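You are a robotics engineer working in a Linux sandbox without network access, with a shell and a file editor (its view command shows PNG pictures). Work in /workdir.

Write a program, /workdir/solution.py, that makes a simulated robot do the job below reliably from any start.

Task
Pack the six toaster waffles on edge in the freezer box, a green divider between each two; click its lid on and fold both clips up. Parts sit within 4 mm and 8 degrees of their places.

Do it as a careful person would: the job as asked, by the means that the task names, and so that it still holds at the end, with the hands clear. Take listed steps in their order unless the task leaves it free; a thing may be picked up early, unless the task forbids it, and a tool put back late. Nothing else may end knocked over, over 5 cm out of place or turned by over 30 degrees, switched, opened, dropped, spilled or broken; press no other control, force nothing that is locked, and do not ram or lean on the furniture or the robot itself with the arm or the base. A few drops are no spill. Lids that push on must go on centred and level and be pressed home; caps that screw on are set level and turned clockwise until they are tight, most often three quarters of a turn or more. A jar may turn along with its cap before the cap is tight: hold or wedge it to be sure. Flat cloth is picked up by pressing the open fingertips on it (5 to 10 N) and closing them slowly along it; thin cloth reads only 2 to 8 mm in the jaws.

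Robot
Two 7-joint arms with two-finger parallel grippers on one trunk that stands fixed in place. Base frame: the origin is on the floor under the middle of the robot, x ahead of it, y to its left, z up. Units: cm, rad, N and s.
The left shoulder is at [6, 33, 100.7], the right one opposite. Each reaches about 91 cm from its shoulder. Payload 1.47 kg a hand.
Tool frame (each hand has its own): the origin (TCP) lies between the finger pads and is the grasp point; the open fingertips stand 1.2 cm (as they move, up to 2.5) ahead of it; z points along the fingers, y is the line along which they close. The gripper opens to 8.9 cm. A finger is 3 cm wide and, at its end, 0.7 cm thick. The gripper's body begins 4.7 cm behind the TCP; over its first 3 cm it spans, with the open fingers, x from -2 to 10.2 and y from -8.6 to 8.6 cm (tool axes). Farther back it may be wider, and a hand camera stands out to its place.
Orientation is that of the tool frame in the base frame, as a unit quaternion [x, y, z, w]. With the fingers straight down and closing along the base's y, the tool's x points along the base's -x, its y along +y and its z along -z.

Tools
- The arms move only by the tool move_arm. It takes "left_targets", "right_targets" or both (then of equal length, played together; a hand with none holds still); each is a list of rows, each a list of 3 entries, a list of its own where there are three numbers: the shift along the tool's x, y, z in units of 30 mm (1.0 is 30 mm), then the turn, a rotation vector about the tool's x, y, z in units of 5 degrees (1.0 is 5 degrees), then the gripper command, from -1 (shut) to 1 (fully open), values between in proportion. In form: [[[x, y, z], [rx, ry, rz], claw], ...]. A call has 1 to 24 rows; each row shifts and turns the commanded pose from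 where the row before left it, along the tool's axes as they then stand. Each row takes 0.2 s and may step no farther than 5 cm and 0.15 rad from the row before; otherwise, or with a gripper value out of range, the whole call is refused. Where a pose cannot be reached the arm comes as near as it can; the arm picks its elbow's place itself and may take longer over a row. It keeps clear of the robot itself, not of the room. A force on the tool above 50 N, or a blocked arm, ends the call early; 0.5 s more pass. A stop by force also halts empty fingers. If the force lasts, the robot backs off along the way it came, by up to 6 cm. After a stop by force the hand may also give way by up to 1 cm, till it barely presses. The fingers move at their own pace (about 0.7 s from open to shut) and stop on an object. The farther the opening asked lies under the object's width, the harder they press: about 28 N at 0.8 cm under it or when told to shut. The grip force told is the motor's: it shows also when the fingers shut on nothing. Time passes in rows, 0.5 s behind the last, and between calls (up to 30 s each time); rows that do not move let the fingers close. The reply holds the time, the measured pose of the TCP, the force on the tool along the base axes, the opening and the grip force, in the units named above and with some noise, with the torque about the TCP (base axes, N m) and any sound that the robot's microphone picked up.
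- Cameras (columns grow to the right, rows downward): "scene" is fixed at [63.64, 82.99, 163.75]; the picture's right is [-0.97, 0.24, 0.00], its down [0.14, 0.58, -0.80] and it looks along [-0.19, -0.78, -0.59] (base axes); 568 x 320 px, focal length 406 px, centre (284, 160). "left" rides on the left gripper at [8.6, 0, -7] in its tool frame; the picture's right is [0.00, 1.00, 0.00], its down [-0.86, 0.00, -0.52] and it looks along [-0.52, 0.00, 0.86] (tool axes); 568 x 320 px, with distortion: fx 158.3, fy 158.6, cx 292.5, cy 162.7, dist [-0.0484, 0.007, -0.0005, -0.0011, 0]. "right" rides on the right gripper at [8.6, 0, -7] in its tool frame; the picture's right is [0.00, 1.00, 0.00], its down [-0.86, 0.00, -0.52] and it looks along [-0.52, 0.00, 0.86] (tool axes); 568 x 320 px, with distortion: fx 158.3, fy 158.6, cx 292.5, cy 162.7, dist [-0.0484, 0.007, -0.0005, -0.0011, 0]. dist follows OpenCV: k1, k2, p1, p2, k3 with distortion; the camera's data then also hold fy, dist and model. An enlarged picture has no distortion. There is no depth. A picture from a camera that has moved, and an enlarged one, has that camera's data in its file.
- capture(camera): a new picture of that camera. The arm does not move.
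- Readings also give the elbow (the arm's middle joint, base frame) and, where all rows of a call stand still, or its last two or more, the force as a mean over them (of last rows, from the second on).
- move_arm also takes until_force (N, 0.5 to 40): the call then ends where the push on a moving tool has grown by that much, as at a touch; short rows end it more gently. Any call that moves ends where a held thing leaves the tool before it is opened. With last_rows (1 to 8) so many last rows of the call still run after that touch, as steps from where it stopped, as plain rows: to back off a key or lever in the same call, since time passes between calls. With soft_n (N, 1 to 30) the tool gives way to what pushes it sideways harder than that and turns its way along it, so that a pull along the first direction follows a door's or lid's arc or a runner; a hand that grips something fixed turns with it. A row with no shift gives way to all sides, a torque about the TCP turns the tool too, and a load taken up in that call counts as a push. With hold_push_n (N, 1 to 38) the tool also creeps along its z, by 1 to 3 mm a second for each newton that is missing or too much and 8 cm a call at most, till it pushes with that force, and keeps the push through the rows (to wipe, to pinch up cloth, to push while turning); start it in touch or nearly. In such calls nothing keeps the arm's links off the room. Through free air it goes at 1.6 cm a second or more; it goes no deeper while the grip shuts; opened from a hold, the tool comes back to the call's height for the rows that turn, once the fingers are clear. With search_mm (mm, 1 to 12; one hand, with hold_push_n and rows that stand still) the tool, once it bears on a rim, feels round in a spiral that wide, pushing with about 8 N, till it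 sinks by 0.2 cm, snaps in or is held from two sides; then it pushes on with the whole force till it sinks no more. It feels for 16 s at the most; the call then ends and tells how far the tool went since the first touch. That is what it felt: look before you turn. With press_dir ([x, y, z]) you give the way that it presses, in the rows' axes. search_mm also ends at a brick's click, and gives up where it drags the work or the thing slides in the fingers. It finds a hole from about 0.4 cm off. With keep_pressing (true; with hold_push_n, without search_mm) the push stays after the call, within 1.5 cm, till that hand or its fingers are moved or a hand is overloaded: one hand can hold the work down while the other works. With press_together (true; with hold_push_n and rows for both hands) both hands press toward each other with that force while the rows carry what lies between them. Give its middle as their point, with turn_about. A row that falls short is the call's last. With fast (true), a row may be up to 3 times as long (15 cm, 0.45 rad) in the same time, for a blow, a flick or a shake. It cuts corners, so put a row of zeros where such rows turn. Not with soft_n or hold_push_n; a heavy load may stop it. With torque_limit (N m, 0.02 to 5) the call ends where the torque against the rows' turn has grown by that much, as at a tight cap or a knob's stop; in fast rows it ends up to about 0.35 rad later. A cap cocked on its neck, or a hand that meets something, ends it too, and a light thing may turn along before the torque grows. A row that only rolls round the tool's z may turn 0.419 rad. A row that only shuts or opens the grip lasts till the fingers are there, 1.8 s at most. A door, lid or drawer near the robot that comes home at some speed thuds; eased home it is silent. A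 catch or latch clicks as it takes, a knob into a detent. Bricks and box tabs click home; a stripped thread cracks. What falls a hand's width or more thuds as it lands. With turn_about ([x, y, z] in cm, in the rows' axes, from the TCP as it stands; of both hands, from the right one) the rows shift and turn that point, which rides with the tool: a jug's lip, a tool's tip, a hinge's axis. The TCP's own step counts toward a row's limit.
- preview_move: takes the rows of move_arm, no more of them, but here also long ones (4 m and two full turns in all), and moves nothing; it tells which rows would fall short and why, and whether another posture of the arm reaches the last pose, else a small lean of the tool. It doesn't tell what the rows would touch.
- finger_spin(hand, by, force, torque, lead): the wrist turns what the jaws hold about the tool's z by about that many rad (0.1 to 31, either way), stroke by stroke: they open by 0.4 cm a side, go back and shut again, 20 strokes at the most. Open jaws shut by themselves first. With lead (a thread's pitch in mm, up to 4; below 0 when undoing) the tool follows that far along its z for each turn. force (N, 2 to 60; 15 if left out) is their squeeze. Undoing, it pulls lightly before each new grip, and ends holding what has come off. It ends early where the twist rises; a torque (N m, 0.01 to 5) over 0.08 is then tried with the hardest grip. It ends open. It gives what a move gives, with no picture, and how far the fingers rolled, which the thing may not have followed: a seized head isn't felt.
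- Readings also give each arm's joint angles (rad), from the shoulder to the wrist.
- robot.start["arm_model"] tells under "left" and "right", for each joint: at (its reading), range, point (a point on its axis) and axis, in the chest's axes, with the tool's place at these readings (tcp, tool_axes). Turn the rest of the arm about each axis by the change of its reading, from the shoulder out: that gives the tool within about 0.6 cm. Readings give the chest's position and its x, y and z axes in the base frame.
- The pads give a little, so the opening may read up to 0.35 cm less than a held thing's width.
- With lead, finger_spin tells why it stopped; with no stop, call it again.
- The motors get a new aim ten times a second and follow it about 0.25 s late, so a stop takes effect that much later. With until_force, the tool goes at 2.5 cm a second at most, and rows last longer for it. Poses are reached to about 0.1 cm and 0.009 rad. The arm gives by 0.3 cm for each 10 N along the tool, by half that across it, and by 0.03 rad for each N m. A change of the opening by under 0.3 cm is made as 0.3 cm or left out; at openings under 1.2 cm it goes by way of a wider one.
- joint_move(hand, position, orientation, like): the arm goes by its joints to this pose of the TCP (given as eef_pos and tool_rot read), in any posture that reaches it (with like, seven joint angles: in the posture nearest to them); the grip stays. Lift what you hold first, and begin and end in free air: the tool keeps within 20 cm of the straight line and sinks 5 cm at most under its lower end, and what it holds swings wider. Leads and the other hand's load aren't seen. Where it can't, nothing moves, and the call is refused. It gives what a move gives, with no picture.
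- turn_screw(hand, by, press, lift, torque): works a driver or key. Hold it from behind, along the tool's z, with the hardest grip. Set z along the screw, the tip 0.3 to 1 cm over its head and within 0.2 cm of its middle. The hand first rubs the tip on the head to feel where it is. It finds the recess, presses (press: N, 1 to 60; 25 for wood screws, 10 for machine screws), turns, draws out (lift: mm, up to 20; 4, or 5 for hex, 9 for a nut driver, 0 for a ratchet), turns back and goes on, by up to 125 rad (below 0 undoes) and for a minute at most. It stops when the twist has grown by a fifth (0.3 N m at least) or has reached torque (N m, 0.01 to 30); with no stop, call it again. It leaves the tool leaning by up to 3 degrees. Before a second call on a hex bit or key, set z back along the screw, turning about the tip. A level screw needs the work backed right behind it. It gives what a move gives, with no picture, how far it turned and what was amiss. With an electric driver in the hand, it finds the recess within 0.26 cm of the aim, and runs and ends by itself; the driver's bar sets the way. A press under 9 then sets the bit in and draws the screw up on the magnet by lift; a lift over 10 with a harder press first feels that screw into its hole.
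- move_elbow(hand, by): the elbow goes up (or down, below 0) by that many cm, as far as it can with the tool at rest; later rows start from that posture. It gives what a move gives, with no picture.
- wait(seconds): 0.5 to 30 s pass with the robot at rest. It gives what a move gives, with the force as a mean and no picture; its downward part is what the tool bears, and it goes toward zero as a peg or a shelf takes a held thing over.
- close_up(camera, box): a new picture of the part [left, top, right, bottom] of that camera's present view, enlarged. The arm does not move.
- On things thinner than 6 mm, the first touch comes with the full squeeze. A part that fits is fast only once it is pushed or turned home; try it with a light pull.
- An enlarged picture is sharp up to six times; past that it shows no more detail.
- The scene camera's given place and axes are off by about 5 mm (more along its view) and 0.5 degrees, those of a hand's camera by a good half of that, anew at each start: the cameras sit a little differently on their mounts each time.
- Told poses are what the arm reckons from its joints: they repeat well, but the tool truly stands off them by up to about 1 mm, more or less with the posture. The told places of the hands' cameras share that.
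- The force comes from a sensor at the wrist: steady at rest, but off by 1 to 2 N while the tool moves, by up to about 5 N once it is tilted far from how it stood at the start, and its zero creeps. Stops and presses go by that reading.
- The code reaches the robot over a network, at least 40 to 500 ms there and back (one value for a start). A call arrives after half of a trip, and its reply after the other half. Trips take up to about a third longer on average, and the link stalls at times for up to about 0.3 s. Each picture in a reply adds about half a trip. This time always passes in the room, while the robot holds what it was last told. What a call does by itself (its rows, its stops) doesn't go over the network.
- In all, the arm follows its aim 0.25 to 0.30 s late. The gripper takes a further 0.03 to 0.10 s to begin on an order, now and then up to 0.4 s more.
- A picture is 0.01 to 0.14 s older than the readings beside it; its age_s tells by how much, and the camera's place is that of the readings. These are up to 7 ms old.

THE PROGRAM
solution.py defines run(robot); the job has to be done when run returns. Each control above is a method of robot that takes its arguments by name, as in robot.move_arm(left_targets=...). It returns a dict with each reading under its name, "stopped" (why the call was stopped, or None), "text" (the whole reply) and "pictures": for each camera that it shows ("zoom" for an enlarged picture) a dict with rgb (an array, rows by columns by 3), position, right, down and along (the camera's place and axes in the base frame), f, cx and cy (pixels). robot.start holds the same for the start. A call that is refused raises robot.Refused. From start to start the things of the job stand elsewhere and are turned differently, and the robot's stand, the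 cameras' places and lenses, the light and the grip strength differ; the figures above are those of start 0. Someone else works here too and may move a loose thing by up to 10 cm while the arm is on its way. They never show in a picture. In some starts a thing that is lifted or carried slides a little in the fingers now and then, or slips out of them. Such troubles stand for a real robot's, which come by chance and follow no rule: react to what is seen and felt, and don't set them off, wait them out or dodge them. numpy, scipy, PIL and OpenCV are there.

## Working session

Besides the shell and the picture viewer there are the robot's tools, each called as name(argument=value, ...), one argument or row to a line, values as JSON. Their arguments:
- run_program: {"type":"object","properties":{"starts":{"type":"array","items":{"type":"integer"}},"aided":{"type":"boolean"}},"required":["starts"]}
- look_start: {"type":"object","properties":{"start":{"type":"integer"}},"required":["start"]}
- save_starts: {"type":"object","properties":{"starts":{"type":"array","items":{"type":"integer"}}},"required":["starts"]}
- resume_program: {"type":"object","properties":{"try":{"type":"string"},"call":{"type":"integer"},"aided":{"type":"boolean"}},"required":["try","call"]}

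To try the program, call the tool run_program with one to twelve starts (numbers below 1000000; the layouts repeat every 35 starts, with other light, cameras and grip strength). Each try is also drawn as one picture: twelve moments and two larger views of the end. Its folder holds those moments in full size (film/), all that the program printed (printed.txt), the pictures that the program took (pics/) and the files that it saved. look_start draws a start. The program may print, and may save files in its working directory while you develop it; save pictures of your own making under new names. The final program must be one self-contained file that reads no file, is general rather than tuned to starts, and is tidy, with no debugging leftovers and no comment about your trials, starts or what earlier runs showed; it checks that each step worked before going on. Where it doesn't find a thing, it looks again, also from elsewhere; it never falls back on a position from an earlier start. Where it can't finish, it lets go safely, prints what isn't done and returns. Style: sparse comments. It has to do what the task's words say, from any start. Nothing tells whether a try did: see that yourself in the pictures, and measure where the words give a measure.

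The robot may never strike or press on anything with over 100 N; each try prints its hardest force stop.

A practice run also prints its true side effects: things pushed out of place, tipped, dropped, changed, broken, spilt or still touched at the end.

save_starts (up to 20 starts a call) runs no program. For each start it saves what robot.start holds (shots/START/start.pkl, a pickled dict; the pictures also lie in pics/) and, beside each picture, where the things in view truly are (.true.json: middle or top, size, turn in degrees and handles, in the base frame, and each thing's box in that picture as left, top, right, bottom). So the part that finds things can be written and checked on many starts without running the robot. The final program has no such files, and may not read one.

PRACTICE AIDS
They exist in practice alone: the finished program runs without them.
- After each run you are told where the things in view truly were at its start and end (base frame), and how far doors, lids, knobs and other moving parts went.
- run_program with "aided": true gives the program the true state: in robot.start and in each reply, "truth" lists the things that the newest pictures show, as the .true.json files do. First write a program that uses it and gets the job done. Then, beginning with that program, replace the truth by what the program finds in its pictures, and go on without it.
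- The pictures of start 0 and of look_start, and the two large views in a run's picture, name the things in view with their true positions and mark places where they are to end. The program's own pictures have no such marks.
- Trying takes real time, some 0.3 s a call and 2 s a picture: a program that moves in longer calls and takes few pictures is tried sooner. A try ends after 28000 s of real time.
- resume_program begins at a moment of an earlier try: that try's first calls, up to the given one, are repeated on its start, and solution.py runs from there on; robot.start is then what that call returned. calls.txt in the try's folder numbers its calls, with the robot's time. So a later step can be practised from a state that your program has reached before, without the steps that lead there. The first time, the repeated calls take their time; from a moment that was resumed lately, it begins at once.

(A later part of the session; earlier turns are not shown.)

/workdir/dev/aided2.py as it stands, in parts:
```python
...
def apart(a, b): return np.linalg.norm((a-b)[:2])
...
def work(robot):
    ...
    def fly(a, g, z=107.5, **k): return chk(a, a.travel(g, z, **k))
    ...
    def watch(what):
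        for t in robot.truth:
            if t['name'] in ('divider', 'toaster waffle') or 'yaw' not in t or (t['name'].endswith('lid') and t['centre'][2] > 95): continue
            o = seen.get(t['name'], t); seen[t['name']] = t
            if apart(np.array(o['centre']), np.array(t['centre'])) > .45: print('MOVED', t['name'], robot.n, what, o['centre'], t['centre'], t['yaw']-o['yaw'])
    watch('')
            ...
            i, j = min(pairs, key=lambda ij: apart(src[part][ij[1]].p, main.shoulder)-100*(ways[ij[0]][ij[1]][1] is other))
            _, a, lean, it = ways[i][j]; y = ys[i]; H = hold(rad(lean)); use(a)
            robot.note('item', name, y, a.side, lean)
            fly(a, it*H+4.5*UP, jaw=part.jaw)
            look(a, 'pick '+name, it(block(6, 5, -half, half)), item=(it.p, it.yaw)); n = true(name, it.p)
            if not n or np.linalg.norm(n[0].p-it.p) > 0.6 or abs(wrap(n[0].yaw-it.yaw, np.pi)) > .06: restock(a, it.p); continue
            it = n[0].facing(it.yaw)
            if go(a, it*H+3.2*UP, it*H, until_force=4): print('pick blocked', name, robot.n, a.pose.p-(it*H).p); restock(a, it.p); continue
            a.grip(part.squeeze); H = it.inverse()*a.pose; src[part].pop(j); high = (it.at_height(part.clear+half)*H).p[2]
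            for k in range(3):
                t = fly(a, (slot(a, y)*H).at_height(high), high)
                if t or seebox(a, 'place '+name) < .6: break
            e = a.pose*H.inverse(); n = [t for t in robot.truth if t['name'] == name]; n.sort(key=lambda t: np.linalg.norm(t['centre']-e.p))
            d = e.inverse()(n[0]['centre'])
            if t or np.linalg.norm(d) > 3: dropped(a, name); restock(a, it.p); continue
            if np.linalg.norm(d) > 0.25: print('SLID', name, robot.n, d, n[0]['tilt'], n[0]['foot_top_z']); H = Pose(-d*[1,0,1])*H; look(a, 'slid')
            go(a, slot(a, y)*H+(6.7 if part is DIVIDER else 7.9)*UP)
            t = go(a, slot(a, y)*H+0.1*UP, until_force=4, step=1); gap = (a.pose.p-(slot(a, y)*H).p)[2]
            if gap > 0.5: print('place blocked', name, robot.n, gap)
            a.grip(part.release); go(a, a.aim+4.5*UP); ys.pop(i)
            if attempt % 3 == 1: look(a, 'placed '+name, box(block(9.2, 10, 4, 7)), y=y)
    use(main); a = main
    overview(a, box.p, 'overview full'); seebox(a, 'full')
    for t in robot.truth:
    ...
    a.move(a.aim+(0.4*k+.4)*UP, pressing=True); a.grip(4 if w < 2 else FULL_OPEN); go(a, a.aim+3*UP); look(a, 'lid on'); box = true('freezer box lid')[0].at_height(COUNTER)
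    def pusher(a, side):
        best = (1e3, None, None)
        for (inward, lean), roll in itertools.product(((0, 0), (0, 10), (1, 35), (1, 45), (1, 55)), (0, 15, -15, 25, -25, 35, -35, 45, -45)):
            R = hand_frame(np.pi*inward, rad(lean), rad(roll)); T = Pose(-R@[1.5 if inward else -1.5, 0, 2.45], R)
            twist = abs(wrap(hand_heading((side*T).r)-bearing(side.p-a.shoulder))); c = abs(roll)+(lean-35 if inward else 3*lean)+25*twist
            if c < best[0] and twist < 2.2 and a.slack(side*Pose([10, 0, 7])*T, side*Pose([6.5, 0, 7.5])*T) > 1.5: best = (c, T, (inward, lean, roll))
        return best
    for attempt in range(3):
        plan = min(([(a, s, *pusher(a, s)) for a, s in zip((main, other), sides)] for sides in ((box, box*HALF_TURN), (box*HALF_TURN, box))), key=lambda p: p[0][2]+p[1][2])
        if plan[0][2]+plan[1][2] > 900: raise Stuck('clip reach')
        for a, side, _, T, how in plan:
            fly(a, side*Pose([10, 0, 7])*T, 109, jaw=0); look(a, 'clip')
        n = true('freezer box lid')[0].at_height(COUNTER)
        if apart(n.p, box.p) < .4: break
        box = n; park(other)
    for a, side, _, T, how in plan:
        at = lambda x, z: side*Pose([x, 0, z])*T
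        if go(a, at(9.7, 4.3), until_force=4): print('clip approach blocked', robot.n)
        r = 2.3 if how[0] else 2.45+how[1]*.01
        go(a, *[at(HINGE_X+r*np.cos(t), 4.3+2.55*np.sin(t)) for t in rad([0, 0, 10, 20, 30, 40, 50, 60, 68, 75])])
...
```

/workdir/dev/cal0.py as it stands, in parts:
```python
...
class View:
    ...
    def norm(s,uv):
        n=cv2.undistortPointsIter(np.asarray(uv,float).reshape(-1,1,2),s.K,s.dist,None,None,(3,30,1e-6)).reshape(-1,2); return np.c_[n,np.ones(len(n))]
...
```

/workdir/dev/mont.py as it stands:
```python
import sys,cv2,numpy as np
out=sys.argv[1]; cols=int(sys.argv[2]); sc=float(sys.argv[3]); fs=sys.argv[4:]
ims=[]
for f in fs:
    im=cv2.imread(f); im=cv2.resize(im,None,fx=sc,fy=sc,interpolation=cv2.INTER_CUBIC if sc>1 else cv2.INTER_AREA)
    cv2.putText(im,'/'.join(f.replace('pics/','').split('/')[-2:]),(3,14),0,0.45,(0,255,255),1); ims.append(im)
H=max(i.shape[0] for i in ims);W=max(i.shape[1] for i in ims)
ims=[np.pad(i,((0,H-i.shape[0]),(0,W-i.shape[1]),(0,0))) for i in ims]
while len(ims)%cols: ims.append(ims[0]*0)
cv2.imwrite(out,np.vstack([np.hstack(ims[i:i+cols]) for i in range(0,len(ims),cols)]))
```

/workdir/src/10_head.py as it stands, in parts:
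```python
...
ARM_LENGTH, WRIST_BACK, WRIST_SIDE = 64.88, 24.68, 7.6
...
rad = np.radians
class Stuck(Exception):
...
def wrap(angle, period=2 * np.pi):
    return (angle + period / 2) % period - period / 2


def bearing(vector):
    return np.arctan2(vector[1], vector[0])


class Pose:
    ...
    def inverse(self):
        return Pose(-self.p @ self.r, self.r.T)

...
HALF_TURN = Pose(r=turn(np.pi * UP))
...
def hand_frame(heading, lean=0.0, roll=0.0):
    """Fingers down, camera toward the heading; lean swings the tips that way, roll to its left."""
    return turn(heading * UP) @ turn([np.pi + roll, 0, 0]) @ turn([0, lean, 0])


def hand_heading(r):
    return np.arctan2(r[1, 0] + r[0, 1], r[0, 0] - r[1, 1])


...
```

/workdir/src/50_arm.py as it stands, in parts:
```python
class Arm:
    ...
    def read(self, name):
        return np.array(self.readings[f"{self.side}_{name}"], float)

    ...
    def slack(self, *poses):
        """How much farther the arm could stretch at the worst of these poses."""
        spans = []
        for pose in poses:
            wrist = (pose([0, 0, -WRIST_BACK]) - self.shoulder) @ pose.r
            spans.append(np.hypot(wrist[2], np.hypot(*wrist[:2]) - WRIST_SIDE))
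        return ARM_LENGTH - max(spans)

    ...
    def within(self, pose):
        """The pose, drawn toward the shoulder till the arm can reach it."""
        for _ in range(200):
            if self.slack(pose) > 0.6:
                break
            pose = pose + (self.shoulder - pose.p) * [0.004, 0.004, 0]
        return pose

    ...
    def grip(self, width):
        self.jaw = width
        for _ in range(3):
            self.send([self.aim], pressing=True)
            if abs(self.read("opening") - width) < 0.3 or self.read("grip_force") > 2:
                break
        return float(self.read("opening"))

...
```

run_program(
  starts=[12,32,0,1],
  aided=true,
)

```text
start 12: the program ran to its end; ended at 383 s after 201 calls; force stops 0; side effects: none; picture: runs/015_start12/film.png
truly, at the start (base frame, cm): freezer box middle [67.1, -13.6, 94.3], turned -59.0 degrees; divider middle [50.4, -4.0, 95.3], turned -57.0 degrees; divider middle [53.5, -2.0, 95.3], turned -57.0 degrees; divider middle [56.5, -0.1, 95.3], turned -57.0 degrees; divider middle [59.5, 1.9, 95.3], turned -57.0 degrees; divider middle [62.5, 3.8, 95.3], turned -57.0 degrees; toaster waffle middle [39.3, 2.3, 96.7], turned -49.0 degrees; toaster waffle middle [42.0, 4.8, 96.7], turned -49.0 degrees; toaster waffle middle [44.8, 7.2, 96.7], turned -49.0 degrees; toaster waffle middle [47.6, 9.7, 96.7], turned -49.0 degrees; toaster waffle middle [50.4, 12.1, 96.7], turned -49.0 degrees; toaster waffle middle [53.2, 14.5, 96.7], turned -49.0 degrees; freezer box lid middle [84.7, -30.9, 94.5], turned -112.0 degrees; toast rack middle [46.2, 8.4, 93.2], turned -49.0 degrees; divider holder middle [56.5, -0.1, 92.4], turned -57.0 degrees; batter bowl middle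 [63.4, 23.6, 95.5], turned -135.0 degrees
truly, at the end (base frame, cm): freezer box middle [67.3, -14.0, 94.3], turned -59.0 degrees; freezer box lid middle [67.3, -14.0, 100.7], turned -59.0 degrees
truly, parts that move: left box clip turns from 0 (shut) to 90 (open) degrees: 90 at the start, -0 to 90 on the way, -0 at the end; right box clip turns from 0 (shut) to 90 (open) degrees: 90 at the start, -0 to 90 on the way, -0 at the end
lid 30 1.6 rests 6.24 ['snap'] [-10.8  -0.9  26.8] 6.01
clips [(0, 0, 15), (1, 35, 0)] 2 F 27.2 11

start 32: the program ran to its end; ended at 256 s after 149 calls; force stops 0; side effects: none; picture: runs/015_start32/film.png
truly, at the start (base frame, cm): freezer box middle [65.0, 25.7, 94.3], turned -3.0 degrees; divider middle [52.3, 18.1, 95.3], turned 15.0 degrees; divider middle [51.3, 21.6, 95.3], turned 15.0 degrees; divider middle [50.4, 25.1, 95.3], turned 15.0 degrees; divider middle [49.4, 28.5, 95.3], turned 15.0 degrees; divider middle [48.5, 32.0, 95.3], turned 15.0 degrees; toaster waffle middle [37.2, 17.9, 96.8], turned 3.0 degrees; toaster waffle middle [37.0, 21.6, 96.8], turned 3.0 degrees; toaster waffle middle [36.9, 25.3, 96.8], turned 3.0 degrees; toaster waffle middle [36.7, 29.0, 96.7], turned 2.0 degrees; toaster waffle middle [36.7, 32.6, 96.8], turned 3.0 degrees; toaster waffle middle [36.3, 36.3, 96.8], turned 3.0 degrees; freezer box lid middle [85.5, 28.9, 94.5], turned -179.0 degrees; toast rack middle [36.8, 27.1, 93.2], turned 3.0 degrees; divider holder middle [50.4, 25.1, 92.4], turned 15.0 degrees; batter bowl middle [38.2, 51.5, 95.5], turned -90.0 degrees
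truly, at the end (base frame, cm): freezer box middle [65.0, 25.7, 94.3], turned -3.0 degrees; freezer box lid middle [65.0, 25.7, 100.7], turned 177.0 degrees; right box clip middle [72.9, 25.3, 95.9], turned to 90.0 degrees (shut 0.0, open 90.0); left box clip middle [57.2, 26.1, 95.9], turned to 90.0 degrees (shut 0.0, open 90.0); divider holder middle [50.4, 25.0, 92.4], turned 15.0 degrees; toast rack middle [36.8, 27.1, 93.2], turned 3.0 degrees; batter ladle middle [61.5, 45.3, 94.0], turned 0.0 degrees; waffle plate middle [90.0, 53.2, 92.2], turned -90.0 degrees; paper towel middle [61.7, 57.9, 91.0], its own corners [[46.8, 63.5, 91.0], [48.8, 48.6, 91.0], [76.5, 52.3, 91.0], [74.5, 67.2, 91.0]], 100% lying open; batter bowl middle [38.2, 51.5, 95.5], turned -90.0 degrees
truly, parts that move: left box clip turns from 0 (shut) to 90 (open) degrees: 90 at the start, 90 to 90 on the way, 90 at the end; right box clip turns from 0 (shut) to 90 (open) degrees: 90 at the start, 90 to 90 on the way, 90 at the end
place blocked divider 31 6.069999999999993
lid 30 7.0 rests 6.26 ['snap'] [-7.   0.8 16.1] 6.10
!! 149 right fell short [ 50.06  18.65 110.24] [ 1.01  0.44  0.05  1.27 -0.7   1.17  1.29]
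STUCK 149 move

start 0: the program ran to its end; ended at 285 s after 179 calls; force stops 0; side effects: none; picture: runs/015_start0/film.png
truly, at the start (base frame, cm): freezer box middle [60.1, -22.3, 94.3], turned -38.0 degrees; divider middle [46.8, -12.5, 95.3], turned -39.0 degrees; divider middle [49.0, -9.7, 95.3], turned -39.0 degrees; divider middle [51.3, -6.8, 95.3], turned -39.0 degrees; divider middle [53.5, -4.0, 95.3], turned -39.0 degrees; divider middle [55.7, -1.2, 95.3], turned -39.0 degrees; toaster waffle middle [32.7, -5.3, 96.7], turned -49.0 degrees; toaster waffle middle [35.5, -2.9, 96.7], turned -49.0 degrees; toaster waffle middle [38.3, -0.4, 96.7], turned -49.0 degrees; toaster waffle middle [41.1, 2.0, 96.7], turned -49.0 degrees; toaster waffle middle [43.9, 4.4, 96.7], turned -49.0 degrees; toaster waffle middle [46.7, 6.8, 96.7], turned -49.0 degrees; freezer box lid middle [78.6, -36.2, 94.5], turned -116.0 degrees; heat dial middle [76.0, 51.6, 96.9], turned to 0.0 degrees (shut 0.0, open 180.0); left box clip middle [53.9, -17.6, 95.9], turned to 90.0 degrees (shut 0.0, open 90.0); batter bowl middle [56.4, 16.5, 95.5], turned -135.0 degrees
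truly, at the end (base frame, cm): freezer box middle [60.6, -23.0, 94.3], turned -38.0 degrees; freezer box lid middle [60.6, -23.0, 100.7], turned -38.0 degrees; left box clip middle [55.7, -19.2, 97.4], turned to -0.0 degrees (shut 0.0, open 90.0)
truly, parts that move: heat dial turns from 0 (shut) to 180 (open) degrees: 0 at the start, 0 to 0 on the way, 0 at the end; left box clip turns from 0 (shut) to 90 (open) degrees: 90 at the start, -0 to 90 on the way, -0 at the end; right box clip turns from 0 (shut) to 90 (open) degrees: 90 at the start, -0 to 90 on the way, -0 at the end
SLID toaster waffle 92 [ 0.11  0.07 -0.28] 90 [101.9, 111.8]
SLID lid [ 0.14 -0.21  0.07] [(np.float64(-0.8759890118298443), 0)]
lid 20 1.6 rests 6.25 ['snap'] [-6.4 -0.6 18.3] 6.13
clips [(0, 0, 0), (1, 35, 0)] 2 F 20.3 6
MOVED freezer box 174 shut [60.0, -22.4, 94.3] [60.6, -23.0, 94.3] 0.0

start 1: the program ran to its end; ended at 301 s after 177 calls; force stops 0; side effects: none; picture: runs/015_start1/film.png
truly, at the start (base frame, cm): freezer box middle [63.2, -25.6, 94.3], turned -59.0 degrees; divider middle [45.5, -19.4, 95.3], turned -32.0 degrees; divider middle [47.4, -16.3, 95.3], turned -32.0 degrees; divider middle [49.3, -13.3, 95.3], turned -32.0 degrees; divider middle [51.2, -10.2, 95.3], turned -32.0 degrees; divider middle [53.1, -7.1, 95.3], turned -32.0 degrees; toaster waffle middle [34.3, -5.8, 96.7], turned -48.0 degrees; toaster waffle middle [37.0, -3.3, 96.7], turned -48.0 degrees; toaster waffle middle [39.8, -0.9, 96.7], turned -48.0 degrees; toaster waffle middle [42.6, 1.6, 96.7], turned -48.0 degrees; toaster waffle middle [45.3, 4.1, 96.7], turned -48.0 degrees; toaster waffle middle [48.1, 6.5, 96.7], turned -48.0 degrees; freezer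 box lid middle [81.8, -42.1, 94.5], turned 158.0 degrees; toast rack middle [41.2, 0.4, 93.2], turned -48.0 degrees; divider holder middle [49.3, -13.3, 92.4], turned -32.0 degrees; batter bowl middle [56.4, 16.5, 95.5], turned -135.0 degrees
truly, at the end (base frame, cm): freezer box middle [63.4, -25.9, 94.3], turned -60.0 degrees; freezer box lid middle [63.4, -25.9, 100.7], turned 120.0 degrees; right box clip middle [66.5, -31.3, 97.4], turned to -0.0 degrees (shut 0.0, open 90.0); left box clip middle [60.3, -20.6, 97.4], turned to -0.0 degrees (shut 0.0, open 90.0); batter bowl middle [56.4, 16.5, 95.5], turned -135.0 degrees
truly, parts that move: left box clip turns from 0 (shut) to 90 (open) degrees: 90 at the start, -0 to 90 on the way, -0 at the end; right box clip turns from 0 (shut) to 90 (open) degrees: 90 at the start, -0 to 90 on the way, -0 at the end
SLID toaster waffle 81 [ 0.17 -0.05 -0.22] 90 [101.9, 111.8]
lid 30 7.0 rests 6.25 ['snap'] [-3.2 -2.9 20.8] 5.73
clips [(0, 0, 0), (1, 35, 0)] 2 F 12.9 5
```

```bash
cd /workdir
grep -E "^(2[5-9]|3[0-4]|14[4-9]) " runs/015_start32/log.txt | cut -c1-200; ls runs/015_start32/film; python3 dev/mont.py v/a.png 2 1 $(ls runs/015_start32/film/*.png | tail -2); python3 -c "
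import cv2;print(cv2.imread('/workdir/v/a.png').shape)"
```

```text
25 close_up {'camera': 'left', 'box': [230, 116, 353, 238]} pic 8
26 t51.1 move_ l n2 p[49.04, 28.33, 98.82] F[0.1, -0.4, -0.1] o1.8/0.1 q[-0.0, -0.3, 0.2, 2.4, -0.1, 0.8, 0.4]  
27 t52.5 move_ l n1 p[49.01, 28.45, 98.84] F[0.0, -0.2, -0.1] o0.27/24.7 q[-0.0, -0.3, 0.2, 2.4, -0.1, 0.8, 0.4]  
28 t55.6 move_ l n8 p[64.5, 22.71, 106.99] F[0.0, -0.4, -0.3] o0.27/24.5 q[0.0, 0.2, 0.2, 1.6, -0.1, 1.1, 0.2]  
29 close_up {'camera': 'left', 'box': [170, 86, 357, 232]} pic 9
30 t57.7 move_ l n1 p[64.5, 22.69, 105.29] F[0.1, -0.1, -0.1] o0.27/25.1 q[0.0, 0.2, 0.2, 1.6, -0.1, 1.1, 0.2]  
31 t59.1 move_ l n7 p[64.44, 22.72, 104.71] F[0.2, 0.2, 0.0] o0.27/25.1 q[0.0, 0.2, 0.2, 1.7, -0.1, 1.0, 0.2]  STOP in row 2 (left hand): the force on the tool changed by as much as was asked; the com
32 t60.5 move_ l n1 p[64.45, 22.71, 104.7] F[0.1, 0.1, -0.2] o1.5/0.0 q[0.0, 0.2, 0.2, 1.7, -0.1, 1.0, 0.2]  
33 t61.7 move_ l n2 p[64.41, 22.71, 109.19] F[0.0, 0.0, -0.1] o1.5/0.0 q[0.0, 0.2, 0.2, 1.5, -0.1, 1.2, 0.2]  
34 close_up {'camera': 'left', 'box': [183, 87, 350, 221]} pic 10
144 t247.5 move_ l n1 p[65.01, 25.64, 104.91] F[-0.1, 0.3, 0.0] o8.87/0.0 q[0.0, 0.0, 0.1, 2.0, -0.1, 0.6, 0.1]  
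145 t248.5 move_ l n1 p[64.92, 25.64, 107.78] F[0.1, 0.0, 0.1] o8.87/0.0 q[0.0, 0.0, 0.1, 1.9, -0.1, 0.7, 0.1]  
146 capture {'camera': 'left'} pic 37
147 t251.1 move_ l n7 p[75.99, 25.12, 100.54] F[0.2, -0.2, 0.1] o0.0/22.7 q[0.1, 0.8, 0.1, 0.9, -0.1, 1.3, 0.1]  
148 capture {'camera': 'left'} pic 38
149 t256.0 move_ r n22 p[50.06, 18.65, 110.24] F[0.4, -0.6, 0.1] o0.0/22.5 q[1.0, 0.4, 0.1, 1.3, -0.7, 1.2, 1.3]  
00_0s.png
01_18s.png
02_38s.png
03_56s.png
04_75s.png
05_94s.png
06_108s.png
07_129s.png
08_153s.png
09_183s.png
10_222s.png
11_256s.png
(400, 1280, 3)
```

View /workdir/v/a.png

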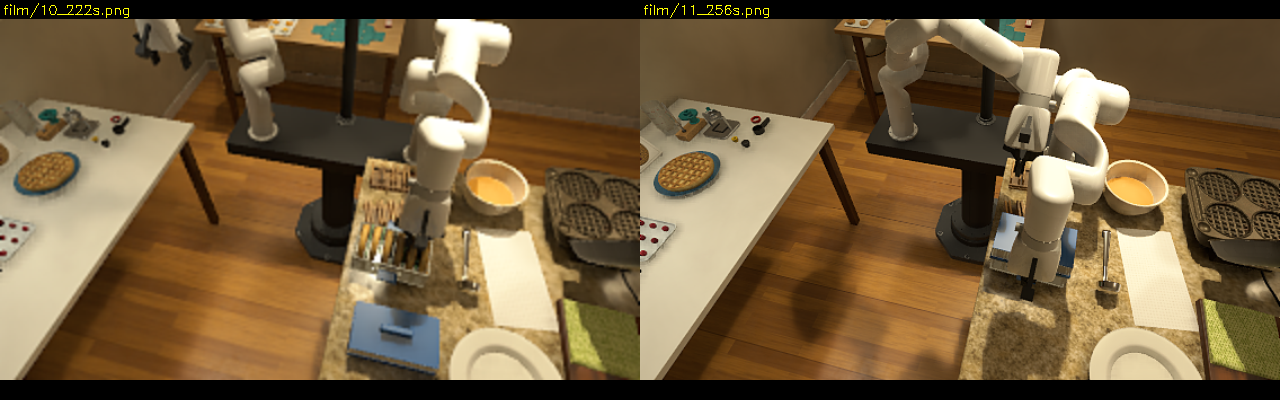

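```bash
cd /workdir && python3 - <<'E'
s=open('dev/aided2.py').read()
old=s[s.index("    def pusher(a, side):"):s.index("        for a, side, _, T, how in plan:\n            fly(")]
new='''    def pushers(a, side):
        for (inward, lean), roll in itertools.product(((0, 0), (0, 10), (1, 35), (1, 45), (1, 55)), (0, 15, -15, 25, -25, 35, -35, 45, -45)):
            R = hand_frame(np.pi*inward, rad(lean), rad(roll)); T = Pose(-R@[1.5 if inward else -1.5, 0, 2.45], R)
            twist = abs(wrap(hand_heading((side*T).r)-bearing(side.p-a.shoulder))); c = abs(roll)+(lean-35 if inward else 3*lean)+25*twist
            if twist < 2.2 and a.slack(side*Pose([10, 0, 7])*T, side*Pose([6.5, 0, 7.5])*T) > 1.5: yield (a, side, c, T, (inward, lean, roll))
    def cost(plan):
        w = [(s*Pose([7, 0, 7])*T)([0, 0, -WRIST_BACK]) for a, s, c, T, _ in plan]
        gap = min(np.linalg.norm((np.linspace(p[0].shoulder, w[k], 12)-w[1-k])[:, :2], axis=1).min() for k, p in enumerate(plan))
        return plan[0][2]+plan[1][2]+12*max(0, 26-gap)
    for attempt in range(3):
        plan = min((p for s in (box, box*HALF_TURN) for p in itertools.product(pushers(main, s), pushers(other, s*HALF_TURN))), key=cost, default=None)
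        if not plan: raise Stuck('clip reach')
'''
s=s.replace(old,new)
s=s.replace("a.grip(part.squeeze); H = it.inverse()*a.pose;","a.grip(part.squeeze); H = Pose((it.inverse()*a.pose).p*[1, 0, 1], H.r);")
s=s.replace("if np.linalg.norm(d) > 0.25: print('SLID', name","if np.linalg.norm(d) > 0.33: print('SLID', name")
s=s.replace("if apart(np.array(o['centre']), np.array(t['centre'])) > .45:","if apart(np.array(o['centre']), np.array(t['centre'])) > (1.2 if what == 'shut' else .45):")
open('dev/aided2.py','w').write(s)
E
cat src/10_head.py src/20_view.py src/50_arm.py dev/spy.py dev/aided2.py > solution.py; python3 -c "import ast;ast.parse(open('solution.py').read())"
```

```text
(no output)
```

run_program(
  starts=[102,107,148,197,229,250,286,324,360,409],
  aided=true,
)

```text
start 102: the program ran to its end; ended at 336 s after 192 calls; force stops 0; side effects: none; picture: runs/016_start102/film.png
truly, at the start (base frame, cm): freezer box middle [65.0, 25.7, 94.3], turned -3.0 degrees; divider middle [52.3, 18.1, 95.3], turned 15.0 degrees; divider middle [51.3, 21.6, 95.3], turned 15.0 degrees; divider middle [50.4, 25.1, 95.3], turned 15.0 degrees; divider middle [49.4, 28.5, 95.3], turned 15.0 degrees; divider middle [48.5, 32.0, 95.3], turned 15.0 degrees; toaster waffle middle [37.2, 17.9, 96.8], turned 3.0 degrees; toaster waffle middle [37.0, 21.6, 96.8], turned 3.0 degrees; toaster waffle middle [36.7, 25.2, 96.8], turned 3.0 degrees; toaster waffle middle [36.8, 29.0, 96.8], turned 3.0 degrees; toaster waffle middle [36.8, 32.7, 96.8], turned 3.0 degrees; toaster waffle middle [36.3, 36.4, 96.8], turned 3.0 degrees; freezer box lid middle [85.5, 28.9, 94.5], turned -179.0 degrees; toast rack middle [36.8, 27.2, 93.2], turned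 3.0 degrees; batter bowl middle [38.2, 51.5, 95.5], turned -90.0 degrees; divider holder middle [50.4, 25.1, 92.4], turned 15.0 degrees
truly, at the end (base frame, cm): freezer box middle [65.2, 26.0, 94.3], turned 3.0 degrees; freezer box lid middle [65.1, 26.0, 100.7], turned -177.0 degrees; batter bowl middle [38.2, 51.5, 95.5], turned -90.0 degrees; toast rack middle [36.8, 27.2, 93.2], turned 3.0 degrees; divider holder middle [50.3, 25.1, 92.4], turned 15.0 degrees; left box clip middle [59.0, 25.8, 97.4], turned to -0.0 degrees (shut 0.0, open 90.0); batter ladle middle [61.5, 45.3, 94.0], turned 0.0 degrees; paper towel middle [61.7, 57.9, 91.0], its own corners [[46.8, 63.5, 91.0], [48.8, 48.6, 91.0], [76.5, 52.3, 91.0], [74.5, 67.2, 91.0]], 100% lying open; waffle iron middle [40.5, 80.0, 95.7], turned -90.0 degrees
truly, parts that move: left box clip turns from 0 (shut) to 90 (open) degrees: 90 at the start, -0 to 90 on the way, -0 at the end; right box clip turns from 0 (shut) to 90 (open) degrees: 90 at the start, 0 to 90 on the way, 0 at the end
lid 30 7.0 rests 6.23 ['snap'] [-6.2  0.4 19.4] 6.05
clips [(0, 10, -35), (1, 35, 45)] 1 F 37.1 12

start 107: the program ran to its end; ended at 345 s after 203 calls; force stops 0; side effects: none; picture: runs/016_start107/film.png
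truly, at the start (base frame, cm): freezer box middle [63.6, -25.3, 94.3], turned -45.0 degrees; divider middle [47.0, -21.8, 95.3], turned -46.0 degrees; divider middle [49.6, -19.3, 95.3], turned -46.0 degrees; divider middle [52.2, -16.8, 95.3], turned -46.0 degrees; divider middle [54.7, -14.2, 95.3], turned -46.0 degrees; divider middle [57.3, -11.7, 95.3], turned -46.0 degrees; toaster waffle middle [38.3, -9.2, 96.7], turned -48.0 degrees; toaster waffle middle [41.1, -6.7, 96.7], turned -48.0 degrees; toaster waffle middle [43.8, -4.2, 96.7], turned -48.0 degrees; toaster waffle middle [46.6, -1.7, 96.7], turned -48.0 degrees; toaster waffle middle [49.3, 0.7, 96.7], turned -48.0 degrees; toaster waffle middle [52.0, 3.2, 96.7], turned -48.0 degrees; freezer box lid middle [82.3, -41.2, 94.5], turned 23.0 degrees; toast rack middle [45.2, -3.0, 93.2], turned -48.0 degrees; batter bowl middle [59.9, 13.0, 95.5], turned -135.0 degrees; divider holder middle [52.2, -16.8, 92.4], turned -46.0 degrees
truly, at the end (base frame, cm): freezer box middle [64.0, -25.7, 94.3], turned -45.0 degrees; freezer box lid middle [64.0, -25.7, 100.7], turned 135.0 degrees; left box clip middle [59.6, -21.4, 97.4], turned to -0.0 degrees (shut 0.0, open 90.0); divider holder middle [52.3, -16.8, 92.4], turned -45.0 degrees; right box clip middle [68.4, -30.1, 97.4], turned to -0.0 degrees (shut 0.0, open 90.0)
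truly, parts that move: left box clip turns from 0 (shut) to 90 (open) degrees: 90 at the start, -0 to 90 on the way, -0 at the end; right box clip turns from 0 (shut) to 90 (open) degrees: 90 at the start, -0 to 90 on the way, -0 at the end
!! 49 right stopped in row 5 (right hand): the held thing left the tool; the commanded pose is now the [ 56.   -17.28 106.99] [ 0.39  0.07  0.02  1.71 -0.26  1.28  1.27]
DROP divider [] hand [ 56.   -17.28 106.99] []
!! 62 right stopped in row 5 (right hand): the held thing left the tool; the commanded pose is now the [ 55.24 -16.43 106.91] [ 0.29  0.06  0.14  1.72 -0.26  1.29  1.3 ]
DROP divider [] hand [ 55.24 -16.43 106.91] []
lid 50 1.6 rests 6.22 ['snap'] [-10.6   4.   27.7] 6.03
clip approach blocked 180
clips [(0, 0, 0), (1, 45, 0)] 2 F 13.9 5

start 148: the program ran to its end; ended at 274 s after 156 calls; force stops 0; side effects: freeze clip left is still touched; freeze clip right is still touched; picture: runs/016_start148/film.png
truly, at the start (base frame, cm): freezer box middle [68.2, -23.7, 94.3], turned -130.0 degrees; divider middle [45.5, -16.4, 95.3], turned -61.0 degrees; divider middle [48.6, -14.6, 95.3], turned -61.0 degrees; divider middle [51.8, -12.9, 95.3], turned -61.0 degrees; divider middle [54.9, -11.2, 95.3], turned -61.0 degrees; divider middle [58.1, -9.4, 95.3], turned -61.0 degrees; toaster waffle middle [34.6, -7.3, 96.7], turned -43.0 degrees; toaster waffle middle [37.1, -4.6, 96.7], turned -43.0 degrees; toaster waffle middle [39.6, -1.9, 96.7], turned -43.0 degrees; toaster waffle middle [42.2, 0.8, 96.7], turned -43.0 degrees; toaster waffle middle [44.7, 3.5, 96.7], turned -43.0 degrees; toaster waffle middle [47.2, 6.2, 96.7], turned -43.0 degrees; freezer box lid middle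 [83.2, -42.0, 94.5], turned -47.0 degrees; toast rack middle [40.9, -0.6, 93.2], turned -43.0 degrees; divider holder middle [51.8, -12.9, 92.4], turned -61.0 degrees; right box clip middle [63.2, -29.8, 95.9], turned to 90.0 degrees (shut 0.0, open 90.0)
truly, at the end (base frame, cm): freezer box middle [67.9, -24.0, 94.3], turned -128.0 degrees; divider middle [72.7, -27.8, 95.1], turned -128.0 degrees; divider middle [70.3, -25.9, 95.1], turned -128.0 degrees; toaster waffle middle [73.9, -28.8, 96.4], turned -128.0 degrees; toaster waffle middle [71.6, -26.9, 96.4], turned -128.0 degrees; freezer box lid middle [67.9, -24.0, 100.7], turned -128.0 degrees; right box clip middle [63.9, -29.1, 97.4], turned to 8.7 degrees (shut 0.0, open 90.0); left box clip middle [72.1, -18.6, 97.3], turned to 25.1 degrees (shut 0.0, open 90.0); batter ladle middle [72.0, -8.1, 94.0], turned -43.0 degrees; paper towel middle [81.0, 0.9, 91.0], its own corners [[74.5, 15.4, 91.0], [65.3, 3.5, 91.0], [87.6, -13.6, 91.0], [96.6, -1.7, 91.0]], 100% lying open; divider holder middle [51.5, -13.0, 92.4], turned -61.0 degrees; waffle plate middle [97.7, -22.5, 92.2], turned -135.0 degrees; batter bowl middle [59.9, 13.0, 95.5], turned -135.0 degrees; toast rack middle [40.9, -0.6, 93.2], turned -43.0 degrees; cutting board middle [108.0, 0.2, 92.1], turned -137.0 degrees; waffle iron lid middle [97.9, 15.2, 110.5], turned to 122.0 degrees (shut 0.0, open 122.0)
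truly, parts that move: right box clip turns from 0 (shut) to 90 (open) degrees: 90 at the start, 8.7 to 90 on the way, 8.7 at the end; left box clip turns from 0 (shut) to 90 (open) degrees: 90 at the start, 25.1 to 90 on the way, 25.1 at the end; waffle iron lid turns from 0 (shut) to 122 (open) degrees: 122 at the start, 122 to 122 on the way, 122 at the end
SLID toaster waffle 92 [-0.18 -0.11 -0.29] 90 [101.9, 111.8]
SLID lid [ 0.05  0.06 -0.64] [(np.float64(0.015204892923662783), 1)]
lid 40 1.6 rests 6.22 ['snap'] [-2.6 -0.3 24.7] 6.06
!! 156 left fell short [ 72.37 -16.05 100.  ] [ 0.55  0.82  0.13  1.12 -0.07  0.41  1.52]
STUCK 156 move

start 197: the program ran to its end; ended at 336 s after 179 calls; force stops 0; side effects: none; picture: runs/016_start197/film.png
truly, at the start (base frame, cm): freezer box middle [69.6, -24.0, 94.3], turned -53.0 degrees; divider middle [50.9, -10.5, 95.3], turned -68.0 degrees; divider middle [54.3, -9.1, 95.3], turned -68.0 degrees; divider middle [57.6, -7.7, 95.3], turned -68.0 degrees; divider middle [60.9, -6.4, 95.3], turned -68.0 degrees; divider middle [64.3, -5.0, 95.3], turned -68.0 degrees; toaster waffle middle [37.5, -3.8, 96.7], turned -50.0 degrees; toaster waffle middle [40.3, -1.5, 96.7], turned -50.0 degrees; toaster waffle middle [43.2, 0.9, 96.7], turned -50.0 degrees; toaster waffle middle [46.0, 3.3, 96.7], turned -50.0 degrees; toaster waffle middle [48.9, 5.6, 96.7], turned -50.0 degrees; toaster waffle middle [51.7, 8.0, 96.7], turned -50.0 degrees; freezer box lid middle [86.6, -40.4, 94.5], turned -117.0 degrees; toast rack middle [44.6, 2.1, 93.2], turned -50.0 degrees
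truly, at the end (base frame, cm): freezer box middle [69.6, -24.9, 94.3], turned -55.0 degrees; freezer box lid middle [69.6, -24.9, 100.7], turned -55.0 degrees
truly, parts that move: left box clip turns from 0 (shut) to 90 (open) degrees: 90 at the start, 0 to 90 on the way, 0 at the end; right box clip turns from 0 (shut) to 90 (open) degrees: 90 at the start, 0 to 90 on the way, -0 at the end
SLID lid [ 0.3  -0.11  0.17] [(np.float64(-0.009598993305075965), 0)]
lid 40 1.6 rests 6.24 ['snap'] [-6.7 -1.5 23.4] 6.09
clips [(0, 0, 15), (1, 35, 0)] 2 F 15.7 6

start 229: the program ran to its end; ended at 279 s after 183 calls; force stops 0; side effects: none; picture: runs/016_start229/film.png
truly, at the start (base frame, cm): freezer box middle [58.3, -27.1, 94.3], turned -82.0 degrees; divider middle [38.4, -15.5, 95.3], turned -51.0 degrees; divider middle [41.2, -13.2, 95.3], turned -51.0 degrees; divider middle [44.0, -10.9, 95.3], turned -51.0 degrees; divider middle [46.8, -8.7, 95.3], turned -51.0 degrees; divider middle [49.6, -6.4, 95.3], turned -51.0 degrees; toaster waffle middle [27.3, -9.0, 96.7], turned -48.0 degrees; toaster waffle middle [30.1, -6.5, 96.7], turned -48.0 degrees; toaster waffle middle [32.8, -4.0, 96.7], turned -48.0 degrees; toaster waffle middle [35.6, -1.6, 96.7], turned -48.0 degrees; toaster waffle middle [38.3, 0.9, 96.7], turned -48.0 degrees; toaster waffle middle [41.1, 3.4, 96.7], turned -48.0 degrees; freezer box lid middle [74.6, -42.7, 94.5], turned 110.0 degrees; toast rack middle [34.2, -2.8, 93.2], turned -48.0 degrees; divider holder middle [44.0, -10.9, 92.4], turned -51.0 degrees; batter bowl middle [52.8, 13.0, 95.5], turned -135.0 degrees
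truly, at the end (base frame, cm): freezer box middle [58.5, -27.6, 94.3], turned -83.0 degrees; divider middle [64.6, -26.9, 95.1], turned -83.0 degrees; divider middle [61.5, -27.2, 95.1], turned -83.0 degrees; divider middle [58.5, -27.6, 95.1], turned -83.0 degrees; toaster waffle middle [66.2, -26.5, 96.3], turned -83.0 degrees; toaster waffle middle [63.0, -27.0, 96.3], turned -83.0 degrees; toaster waffle middle [60.0, -27.4, 96.3], turned -83.0 degrees; freezer box lid middle [58.5, -27.6, 100.7], turned 97.0 degrees; right box clip middle [59.2, -33.7, 97.4], turned to -0.0 degrees (shut 0.0, open 90.0); left box clip middle [57.7, -21.5, 97.4], turned to -0.0 degrees (shut 0.0, open 90.0)
truly, parts that move: left box clip turns from 0 (shut) to 90 (open) degrees: 90 at the start, -0 to 90 on the way, -0 at the end; right box clip turns from 0 (shut) to 90 (open) degrees: 90 at the start, -0 to 90 on the way, -0 at the end
lid 10 1.6 rests 6.22 ['snap'] [-10.6  -0.9  25.4] 6.03
clips [(0, 0, 0), (1, 35, 0)] 2 F 21.4 8

start 250: the program ran to its end; ended at 281 s after 181 calls; force stops 0; side effects: none; picture: runs/016_start250/film.png
truly, at the start (base frame, cm): freezer box middle [65.4, -18.2, 94.3], turned -43.0 degrees; divider middle [52.3, -11.2, 95.3], turned -29.0 degrees; divider middle [54.0, -8.0, 95.3], turned -29.0 degrees; divider middle [55.8, -4.9, 95.3], turned -29.0 degrees; divider middle [57.5, -1.7, 95.3], turned -29.0 degrees; divider middle [59.3, 1.4, 95.3], turned -29.0 degrees; toaster waffle middle [33.6, -0.9, 96.7], turned -55.0 degrees; toaster waffle middle [36.6, 1.2, 96.7], turned -55.0 degrees; toaster waffle middle [39.6, 3.3, 96.7], turned -55.0 degrees; toaster waffle middle [42.6, 5.5, 96.7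], turned -55.0 degrees; toaster waffle middle [45.7, 7.6, 96.7], turned -55.0 degrees; toaster waffle middle [48.7, 9.7, 96.7], turned -55.0 degrees; freezer box lid middle [76.5, -30.1, 94.5], turned 141.0 degrees; toast rack middle [41.1, 4.4, 93.2], turned -55.0 degrees; left box clip middle [59.7, -12.9, 95.9], turned to 90.0 degrees (shut 0.0, open 90.0); divider holder middle [55.8, -4.9, 92.4], turned -29.0 degrees
truly, at the end (base frame, cm): freezer box middle [65.8, -18.6, 94.3], turned -43.0 degrees; divider middle [70.0, -14.1, 95.1], turned -43.0 degrees; divider middle [67.9, -16.3, 95.1], turned -43.0 degrees; divider middle [65.7, -18.6, 95.1], turned -43.0 degrees; divider middle [63.6, -20.9, 95.1], turned -43.0 degrees; divider middle [61.5, -23.1, 95.1], turned -43.0 degrees; toaster waffle middle [71.0, -13.1, 96.4], turned -43.0 degrees; toaster waffle middle [69.0, -15.2, 96.4], turned -43.0 degrees; toaster waffle middle [66.9, -17.4, 96.4], turned -43.0 degrees; toaster waffle middle [64.6, -19.8, 96.4], turned -43.0 degrees; toaster waffle middle [62.6, -22.1, 96.3], turned -43.0 degrees; toaster waffle middle [60.5, -24.2, 96.3], turned -44.0 degrees; freezer box lid middle [65.8, -18.6, 100.7], turned 137.0 degrees; batter bowl middle [59.9, 20.0, 95.5], turned -135.0 degrees
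truly, parts that move: left box clip turns from 0 (shut) to 90 (open) degrees: 90 at the start, -0 to 90 on the way, -0 at the end; right box clip turns from 0 (shut) to 90 (open) degrees: 90 at the start, -0 to 90 on the way, -0 at the end
lid 20 1.6 rests 6.23 ['snap'] [-6.9 -1.7 24.3] 6.05
clip approach blocked 155
clips [(0, 0, 15), (1, 35, 0)] 2 F 19.7 7

start 286: the program ran to its end; ended at 275 s after 182 calls; force stops 0; side effects: none; picture: runs/016_start286/film.png
truly, at the start (base frame, cm): freezer box middle [65.0, -34.0, 94.3], turned -31.0 degrees; divider middle [51.6, -23.8, 95.3], turned -44.0 degrees; divider middle [54.1, -21.1, 95.3], turned -44.0 degrees; divider middle [56.6, -18.5, 95.3], turned -44.0 degrees; divider middle [59.1, -15.9, 95.3], turned -44.0 degrees; divider middle [61.5, -13.3, 95.3], turned -44.0 degrees; toaster waffle middle [34.5, -14.6, 96.7], turned -55.0 degrees; toaster waffle middle [37.5, -12.5, 96.7], turned -55.0 degrees; toaster waffle middle [40.5, -10.4, 96.7], turned -55.0 degrees; toaster waffle middle [43.6, -8.3, 96.7], turned -55.0 degrees; toaster waffle middle [46.6, -6.2, 96.7], turned -55.0 degrees; toaster waffle middle [49.6, -4.0, 96.7], turned -55.0 degrees; freezer box lid middle [81.4, -49.4, 94.5], turned -22.0 degrees; toast rack middle [42.1, -9.3, 93.2], turned -55.0 degrees; left box clip middle [58.2, -30.0, 95.9], turned to 90.0 degrees (shut 0.0, open 90.0); batter bowl middle [59.9, 5.9, 95.5], turned -135.0 degrees
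truly, at the end (base frame, cm): freezer box middle [65.3, -34.3, 94.3], turned -30.0 degrees; freezer box lid middle [65.3, -34.3, 100.7], turned -30.0 degrees; left box clip middle [59.9, -31.2, 97.4], turned to -0.0 degrees (shut 0.0, open 90.0); right box clip middle [70.6, -37.4, 97.4], turned to -0.0 degrees (shut 0.0, open 90.0)
truly, parts that move: left box clip turns from 0 (shut) to 90 (open) degrees: 90 at the start, -0 to 90 on the way, -0 at the end; right box clip turns from 0 (shut) to 90 (open) degrees: 90 at the start, -0 to 90 on the way, -0 at the end
SLID toaster waffle 93 [-0.03 -0.   -0.52] 90 [101.6, 111.6]
SLID toaster waffle 125 [-0.35  0.02 -1.18] 91 [100.6, 111.4]
lid 30 7.0 rests 6.22 ['snap'] [-7.6 -1.9 24. ] 5.95
clips [(0, 0, 15), (1, 35, -25)] 2 F 23.0 6

start 324: the program ran to its end; ended at 344 s after 190 calls; force stops 0; side effects: none; picture: runs/016_start324/film.png
truly, at the start (base frame, cm): freezer box middle [63.1, -23.1, 94.3], turned 119.0 degrees; divider middle [46.8, -17.4, 95.3], turned -34.0 degrees; divider middle [48.8, -14.4, 95.3], turned -34.0 degrees; divider middle [50.9, -11.5, 95.3], turned -34.0 degrees; divider middle [52.9, -8.5, 95.3], turned -34.0 degrees; divider middle [54.9, -5.5, 95.3], turned -34.0 degrees; toaster waffle middle [34.7, -5.4, 96.7], turned -41.0 degrees; toaster waffle middle [37.2, -2.6, 96.7], turned -41.0 degrees; toaster waffle middle [39.6, 0.2, 96.7], turned -41.0 degrees; toaster waffle middle [42.0, 2.9, 96.7], turned -41.0 degrees; toaster waffle middle [44.5, 5.7, 96.7], turned -41.0 degrees; toaster waffle middle [46.9, 8.5, 96.7], turned -41.0 degrees; freezer box lid middle [79.9, -38.3, 94.5], turned -132.0 degrees; toast rack middle [40.8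, 1.6, 93.2], turned -41.0 degrees; divider holder middle [50.9, -11.5, 92.4], turned -34.0 degrees; batter bowl middle [56.4, 16.5, 95.5], turned -135.0 degrees
truly, at the end (base frame, cm): freezer box middle [63.6, -23.8, 94.3], turned 119.0 degrees; freezer box lid middle [63.6, -23.8, 100.7], turned -61.0 degrees; right box clip middle [60.6, -18.3, 97.4], turned to -0.0 degrees (shut 0.0, open 90.0)
truly, parts that move: right box clip turns from 0 (shut) to 90 (open) degrees: 90 at the start, -0 to 90 on the way, -0 at the end; left box clip turns from 0 (shut) to 90 (open) degrees: 90 at the start, -0 to 90 on the way, -0 at the end
lid 30 1.6 rests 6.24 ['snap'] [-7.9  1.4 24.5] 6.05
clips [(0, 0, 0), (1, 35, 0)] 2 F 31.4 11

start 360: the program ran to its end; ended at 290 s after 177 calls; force stops 0; side effects: none; picture: runs/016_start360/film.png
truly, at the start (base frame, cm): freezer box middle [60.5, -20.4, 94.3], turned -65.0 degrees; divider middle [42.4, -14.4, 95.3], turned -42.0 degrees; divider middle [44.8, -11.7, 95.3], turned -42.0 degrees; divider middle [47.2, -9.0, 95.3], turned -42.0 degrees; divider middle [49.6, -6.4, 95.3], turned -42.0 degrees; divider middle [52.0, -3.7, 95.3], turned -42.0 degrees; toaster waffle middle [31.2, -4.9, 96.7], turned -41.0 degrees; toaster waffle middle [33.6, -2.1, 96.7], turned -41.0 degrees; toaster waffle middle [36.1, 0.7, 96.7], turned -41.0 degrees; toaster waffle middle [38.5, 3.5, 96.7], turned -41.0 degrees; toaster waffle middle [40.9, 6.3, 96.7], turned -41.0 degrees; toaster waffle middle [43.3, 9.2, 96.7], turned -41.0 degrees; freezer box lid middle [75.2, -35.4, 94.5], turned -50.0 degrees; divider holder middle [47.2, -9.0, 92.4], turned -42.0 degrees; heat dial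 middle [76.0, 51.6, 96.9], turned to 0.0 degrees (shut 0.0, open 180.0); left box clip middle [57.1, -13.3, 95.9], turned to 90.0 degrees (shut 0.0, open 90.0)
truly, at the end (base frame, cm): freezer box middle [60.8, -20.7, 94.3], turned -66.0 degrees; divider middle [66.4, -18.1, 95.1], turned -66.0 degrees; divider middle [63.6, -19.4, 95.1], turned -66.0 degrees; divider middle [60.8, -20.7, 95.1], turned -66.0 degrees; divider middle [58.0, -21.9, 95.1], turned -66.0 degrees; divider middle [55.1, -23.2, 95.1], turned -66.0 degrees; toaster waffle middle [67.8, -17.5, 96.4], turned -66.0 degrees; toaster waffle middle [65.1, -18.6, 96.4], turned -66.0 degrees; toaster waffle middle [62.2, -20.0, 96.4], turned -66.0 degrees; toaster waffle middle [59.4, -21.3, 96.4], turned -66.0 degrees; toaster waffle middle [56.6, -22.5, 96.4], turned -66.0 degrees; toaster waffle middle [53.7, -23.8, 96.4], turned -65.0 degrees; freezer box lid middle [60.8, -20.7, 100.7], turned -66.0 degrees; right box clip middle [63.4, -26.3, 97.4], turned to 0.0 degrees (shut 0.0, open 90.0); batter bowl middle [56.4, 16.5, 95.5], turned -135.0 degrees
truly, parts that move: heat dial turns from 0 (shut) to 180 (open) degrees: 0 at the start, 0 to 0 on the way, 0 at the end; left box clip turns from 0 (shut) to 90 (open) degrees: 90 at the start, -0 to 90 on the way, -0 at the end; right box clip turns from 0 (shut) to 90 (open) degrees: 90 at the start, 0 to 90 on the way, 0 at the end
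place blocked divider 42 5.8500000000000085
place blocked divider 52 2.430000000000007
SLID toaster waffle 92 [-0.07  0.05 -0.45] 90 [101.8, 111.7]
lid 10 1.6 rests 6.24 ['snap'] [-7.7 -1.1 28.3] 6.05
clips [(0, 0, 0), (1, 35, 0)] 2 F 8.3 4

start 409: the program ran to its end; ended at 331 s after 184 calls; force stops 0; side effects: none; picture: runs/016_start409/film.png
truly, at the start (base frame, cm): freezer box middle [66.0, -17.1, 94.3], turned -51.0 degrees; divider middle [49.4, -10.9, 95.3], turned -55.0 degrees; divider middle [52.3, -8.8, 95.3], turned -55.0 degrees; divider middle [55.3, -6.7, 95.3], turned -55.0 degrees; divider middle [58.2, -4.7, 95.3], turned -55.0 degrees; divider middle [61.1, -2.6, 95.3], turned -55.0 degrees; toaster waffle middle [36.4, -0.4, 96.7], turned -53.0 degrees; toaster waffle middle [39.4, 1.9, 96.7], turned -53.0 degrees; toaster waffle middle [42.3, 4.1, 96.7], turned -53.0 degrees; toaster waffle middle [45.3, 6.3, 96.7], turned -53.0 degrees; toaster waffle middle [48.3, 8.5, 96.7], turned -53.0 degrees; toaster waffle middle [51.2, 10.7, 96.7], turned -53.0 degrees; freezer box lid middle [85.0, -38.6, 94.5], turned 153.0 degrees; toast rack middle [43.8, 5.2, 93.2], turned -53.0 degrees; batter bowl middle [59.9, 20.0, 95.5], turned -135.0 degrees; divider holder middle [55.3, -6.7, 92.4], turned -55.0 degrees
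truly, at the end (base frame, cm): freezer box middle [66.4, -17.3, 94.3], turned -52.0 degrees; freezer box lid middle [66.4, -17.3, 100.7], turned 128.0 degrees; batter bowl middle [59.9, 20.0, 95.5], turned -135.0 degrees
truly, parts that move: left box clip turns from 0 (shut) to 90 (open) degrees: 90 at the start, -0 to 90 on the way, -0 at the end; right box clip turns from 0 (shut) to 90 (open) degrees: 90 at the start, -0 to 90 on the way, -0 at the end
lid 40 7.0 rests 6.19 ['snap'] [-4.7 -4.  25.2] 5.85
clips [(0, 0, 15), (1, 35, 0)] 2 F 22.1 8
```

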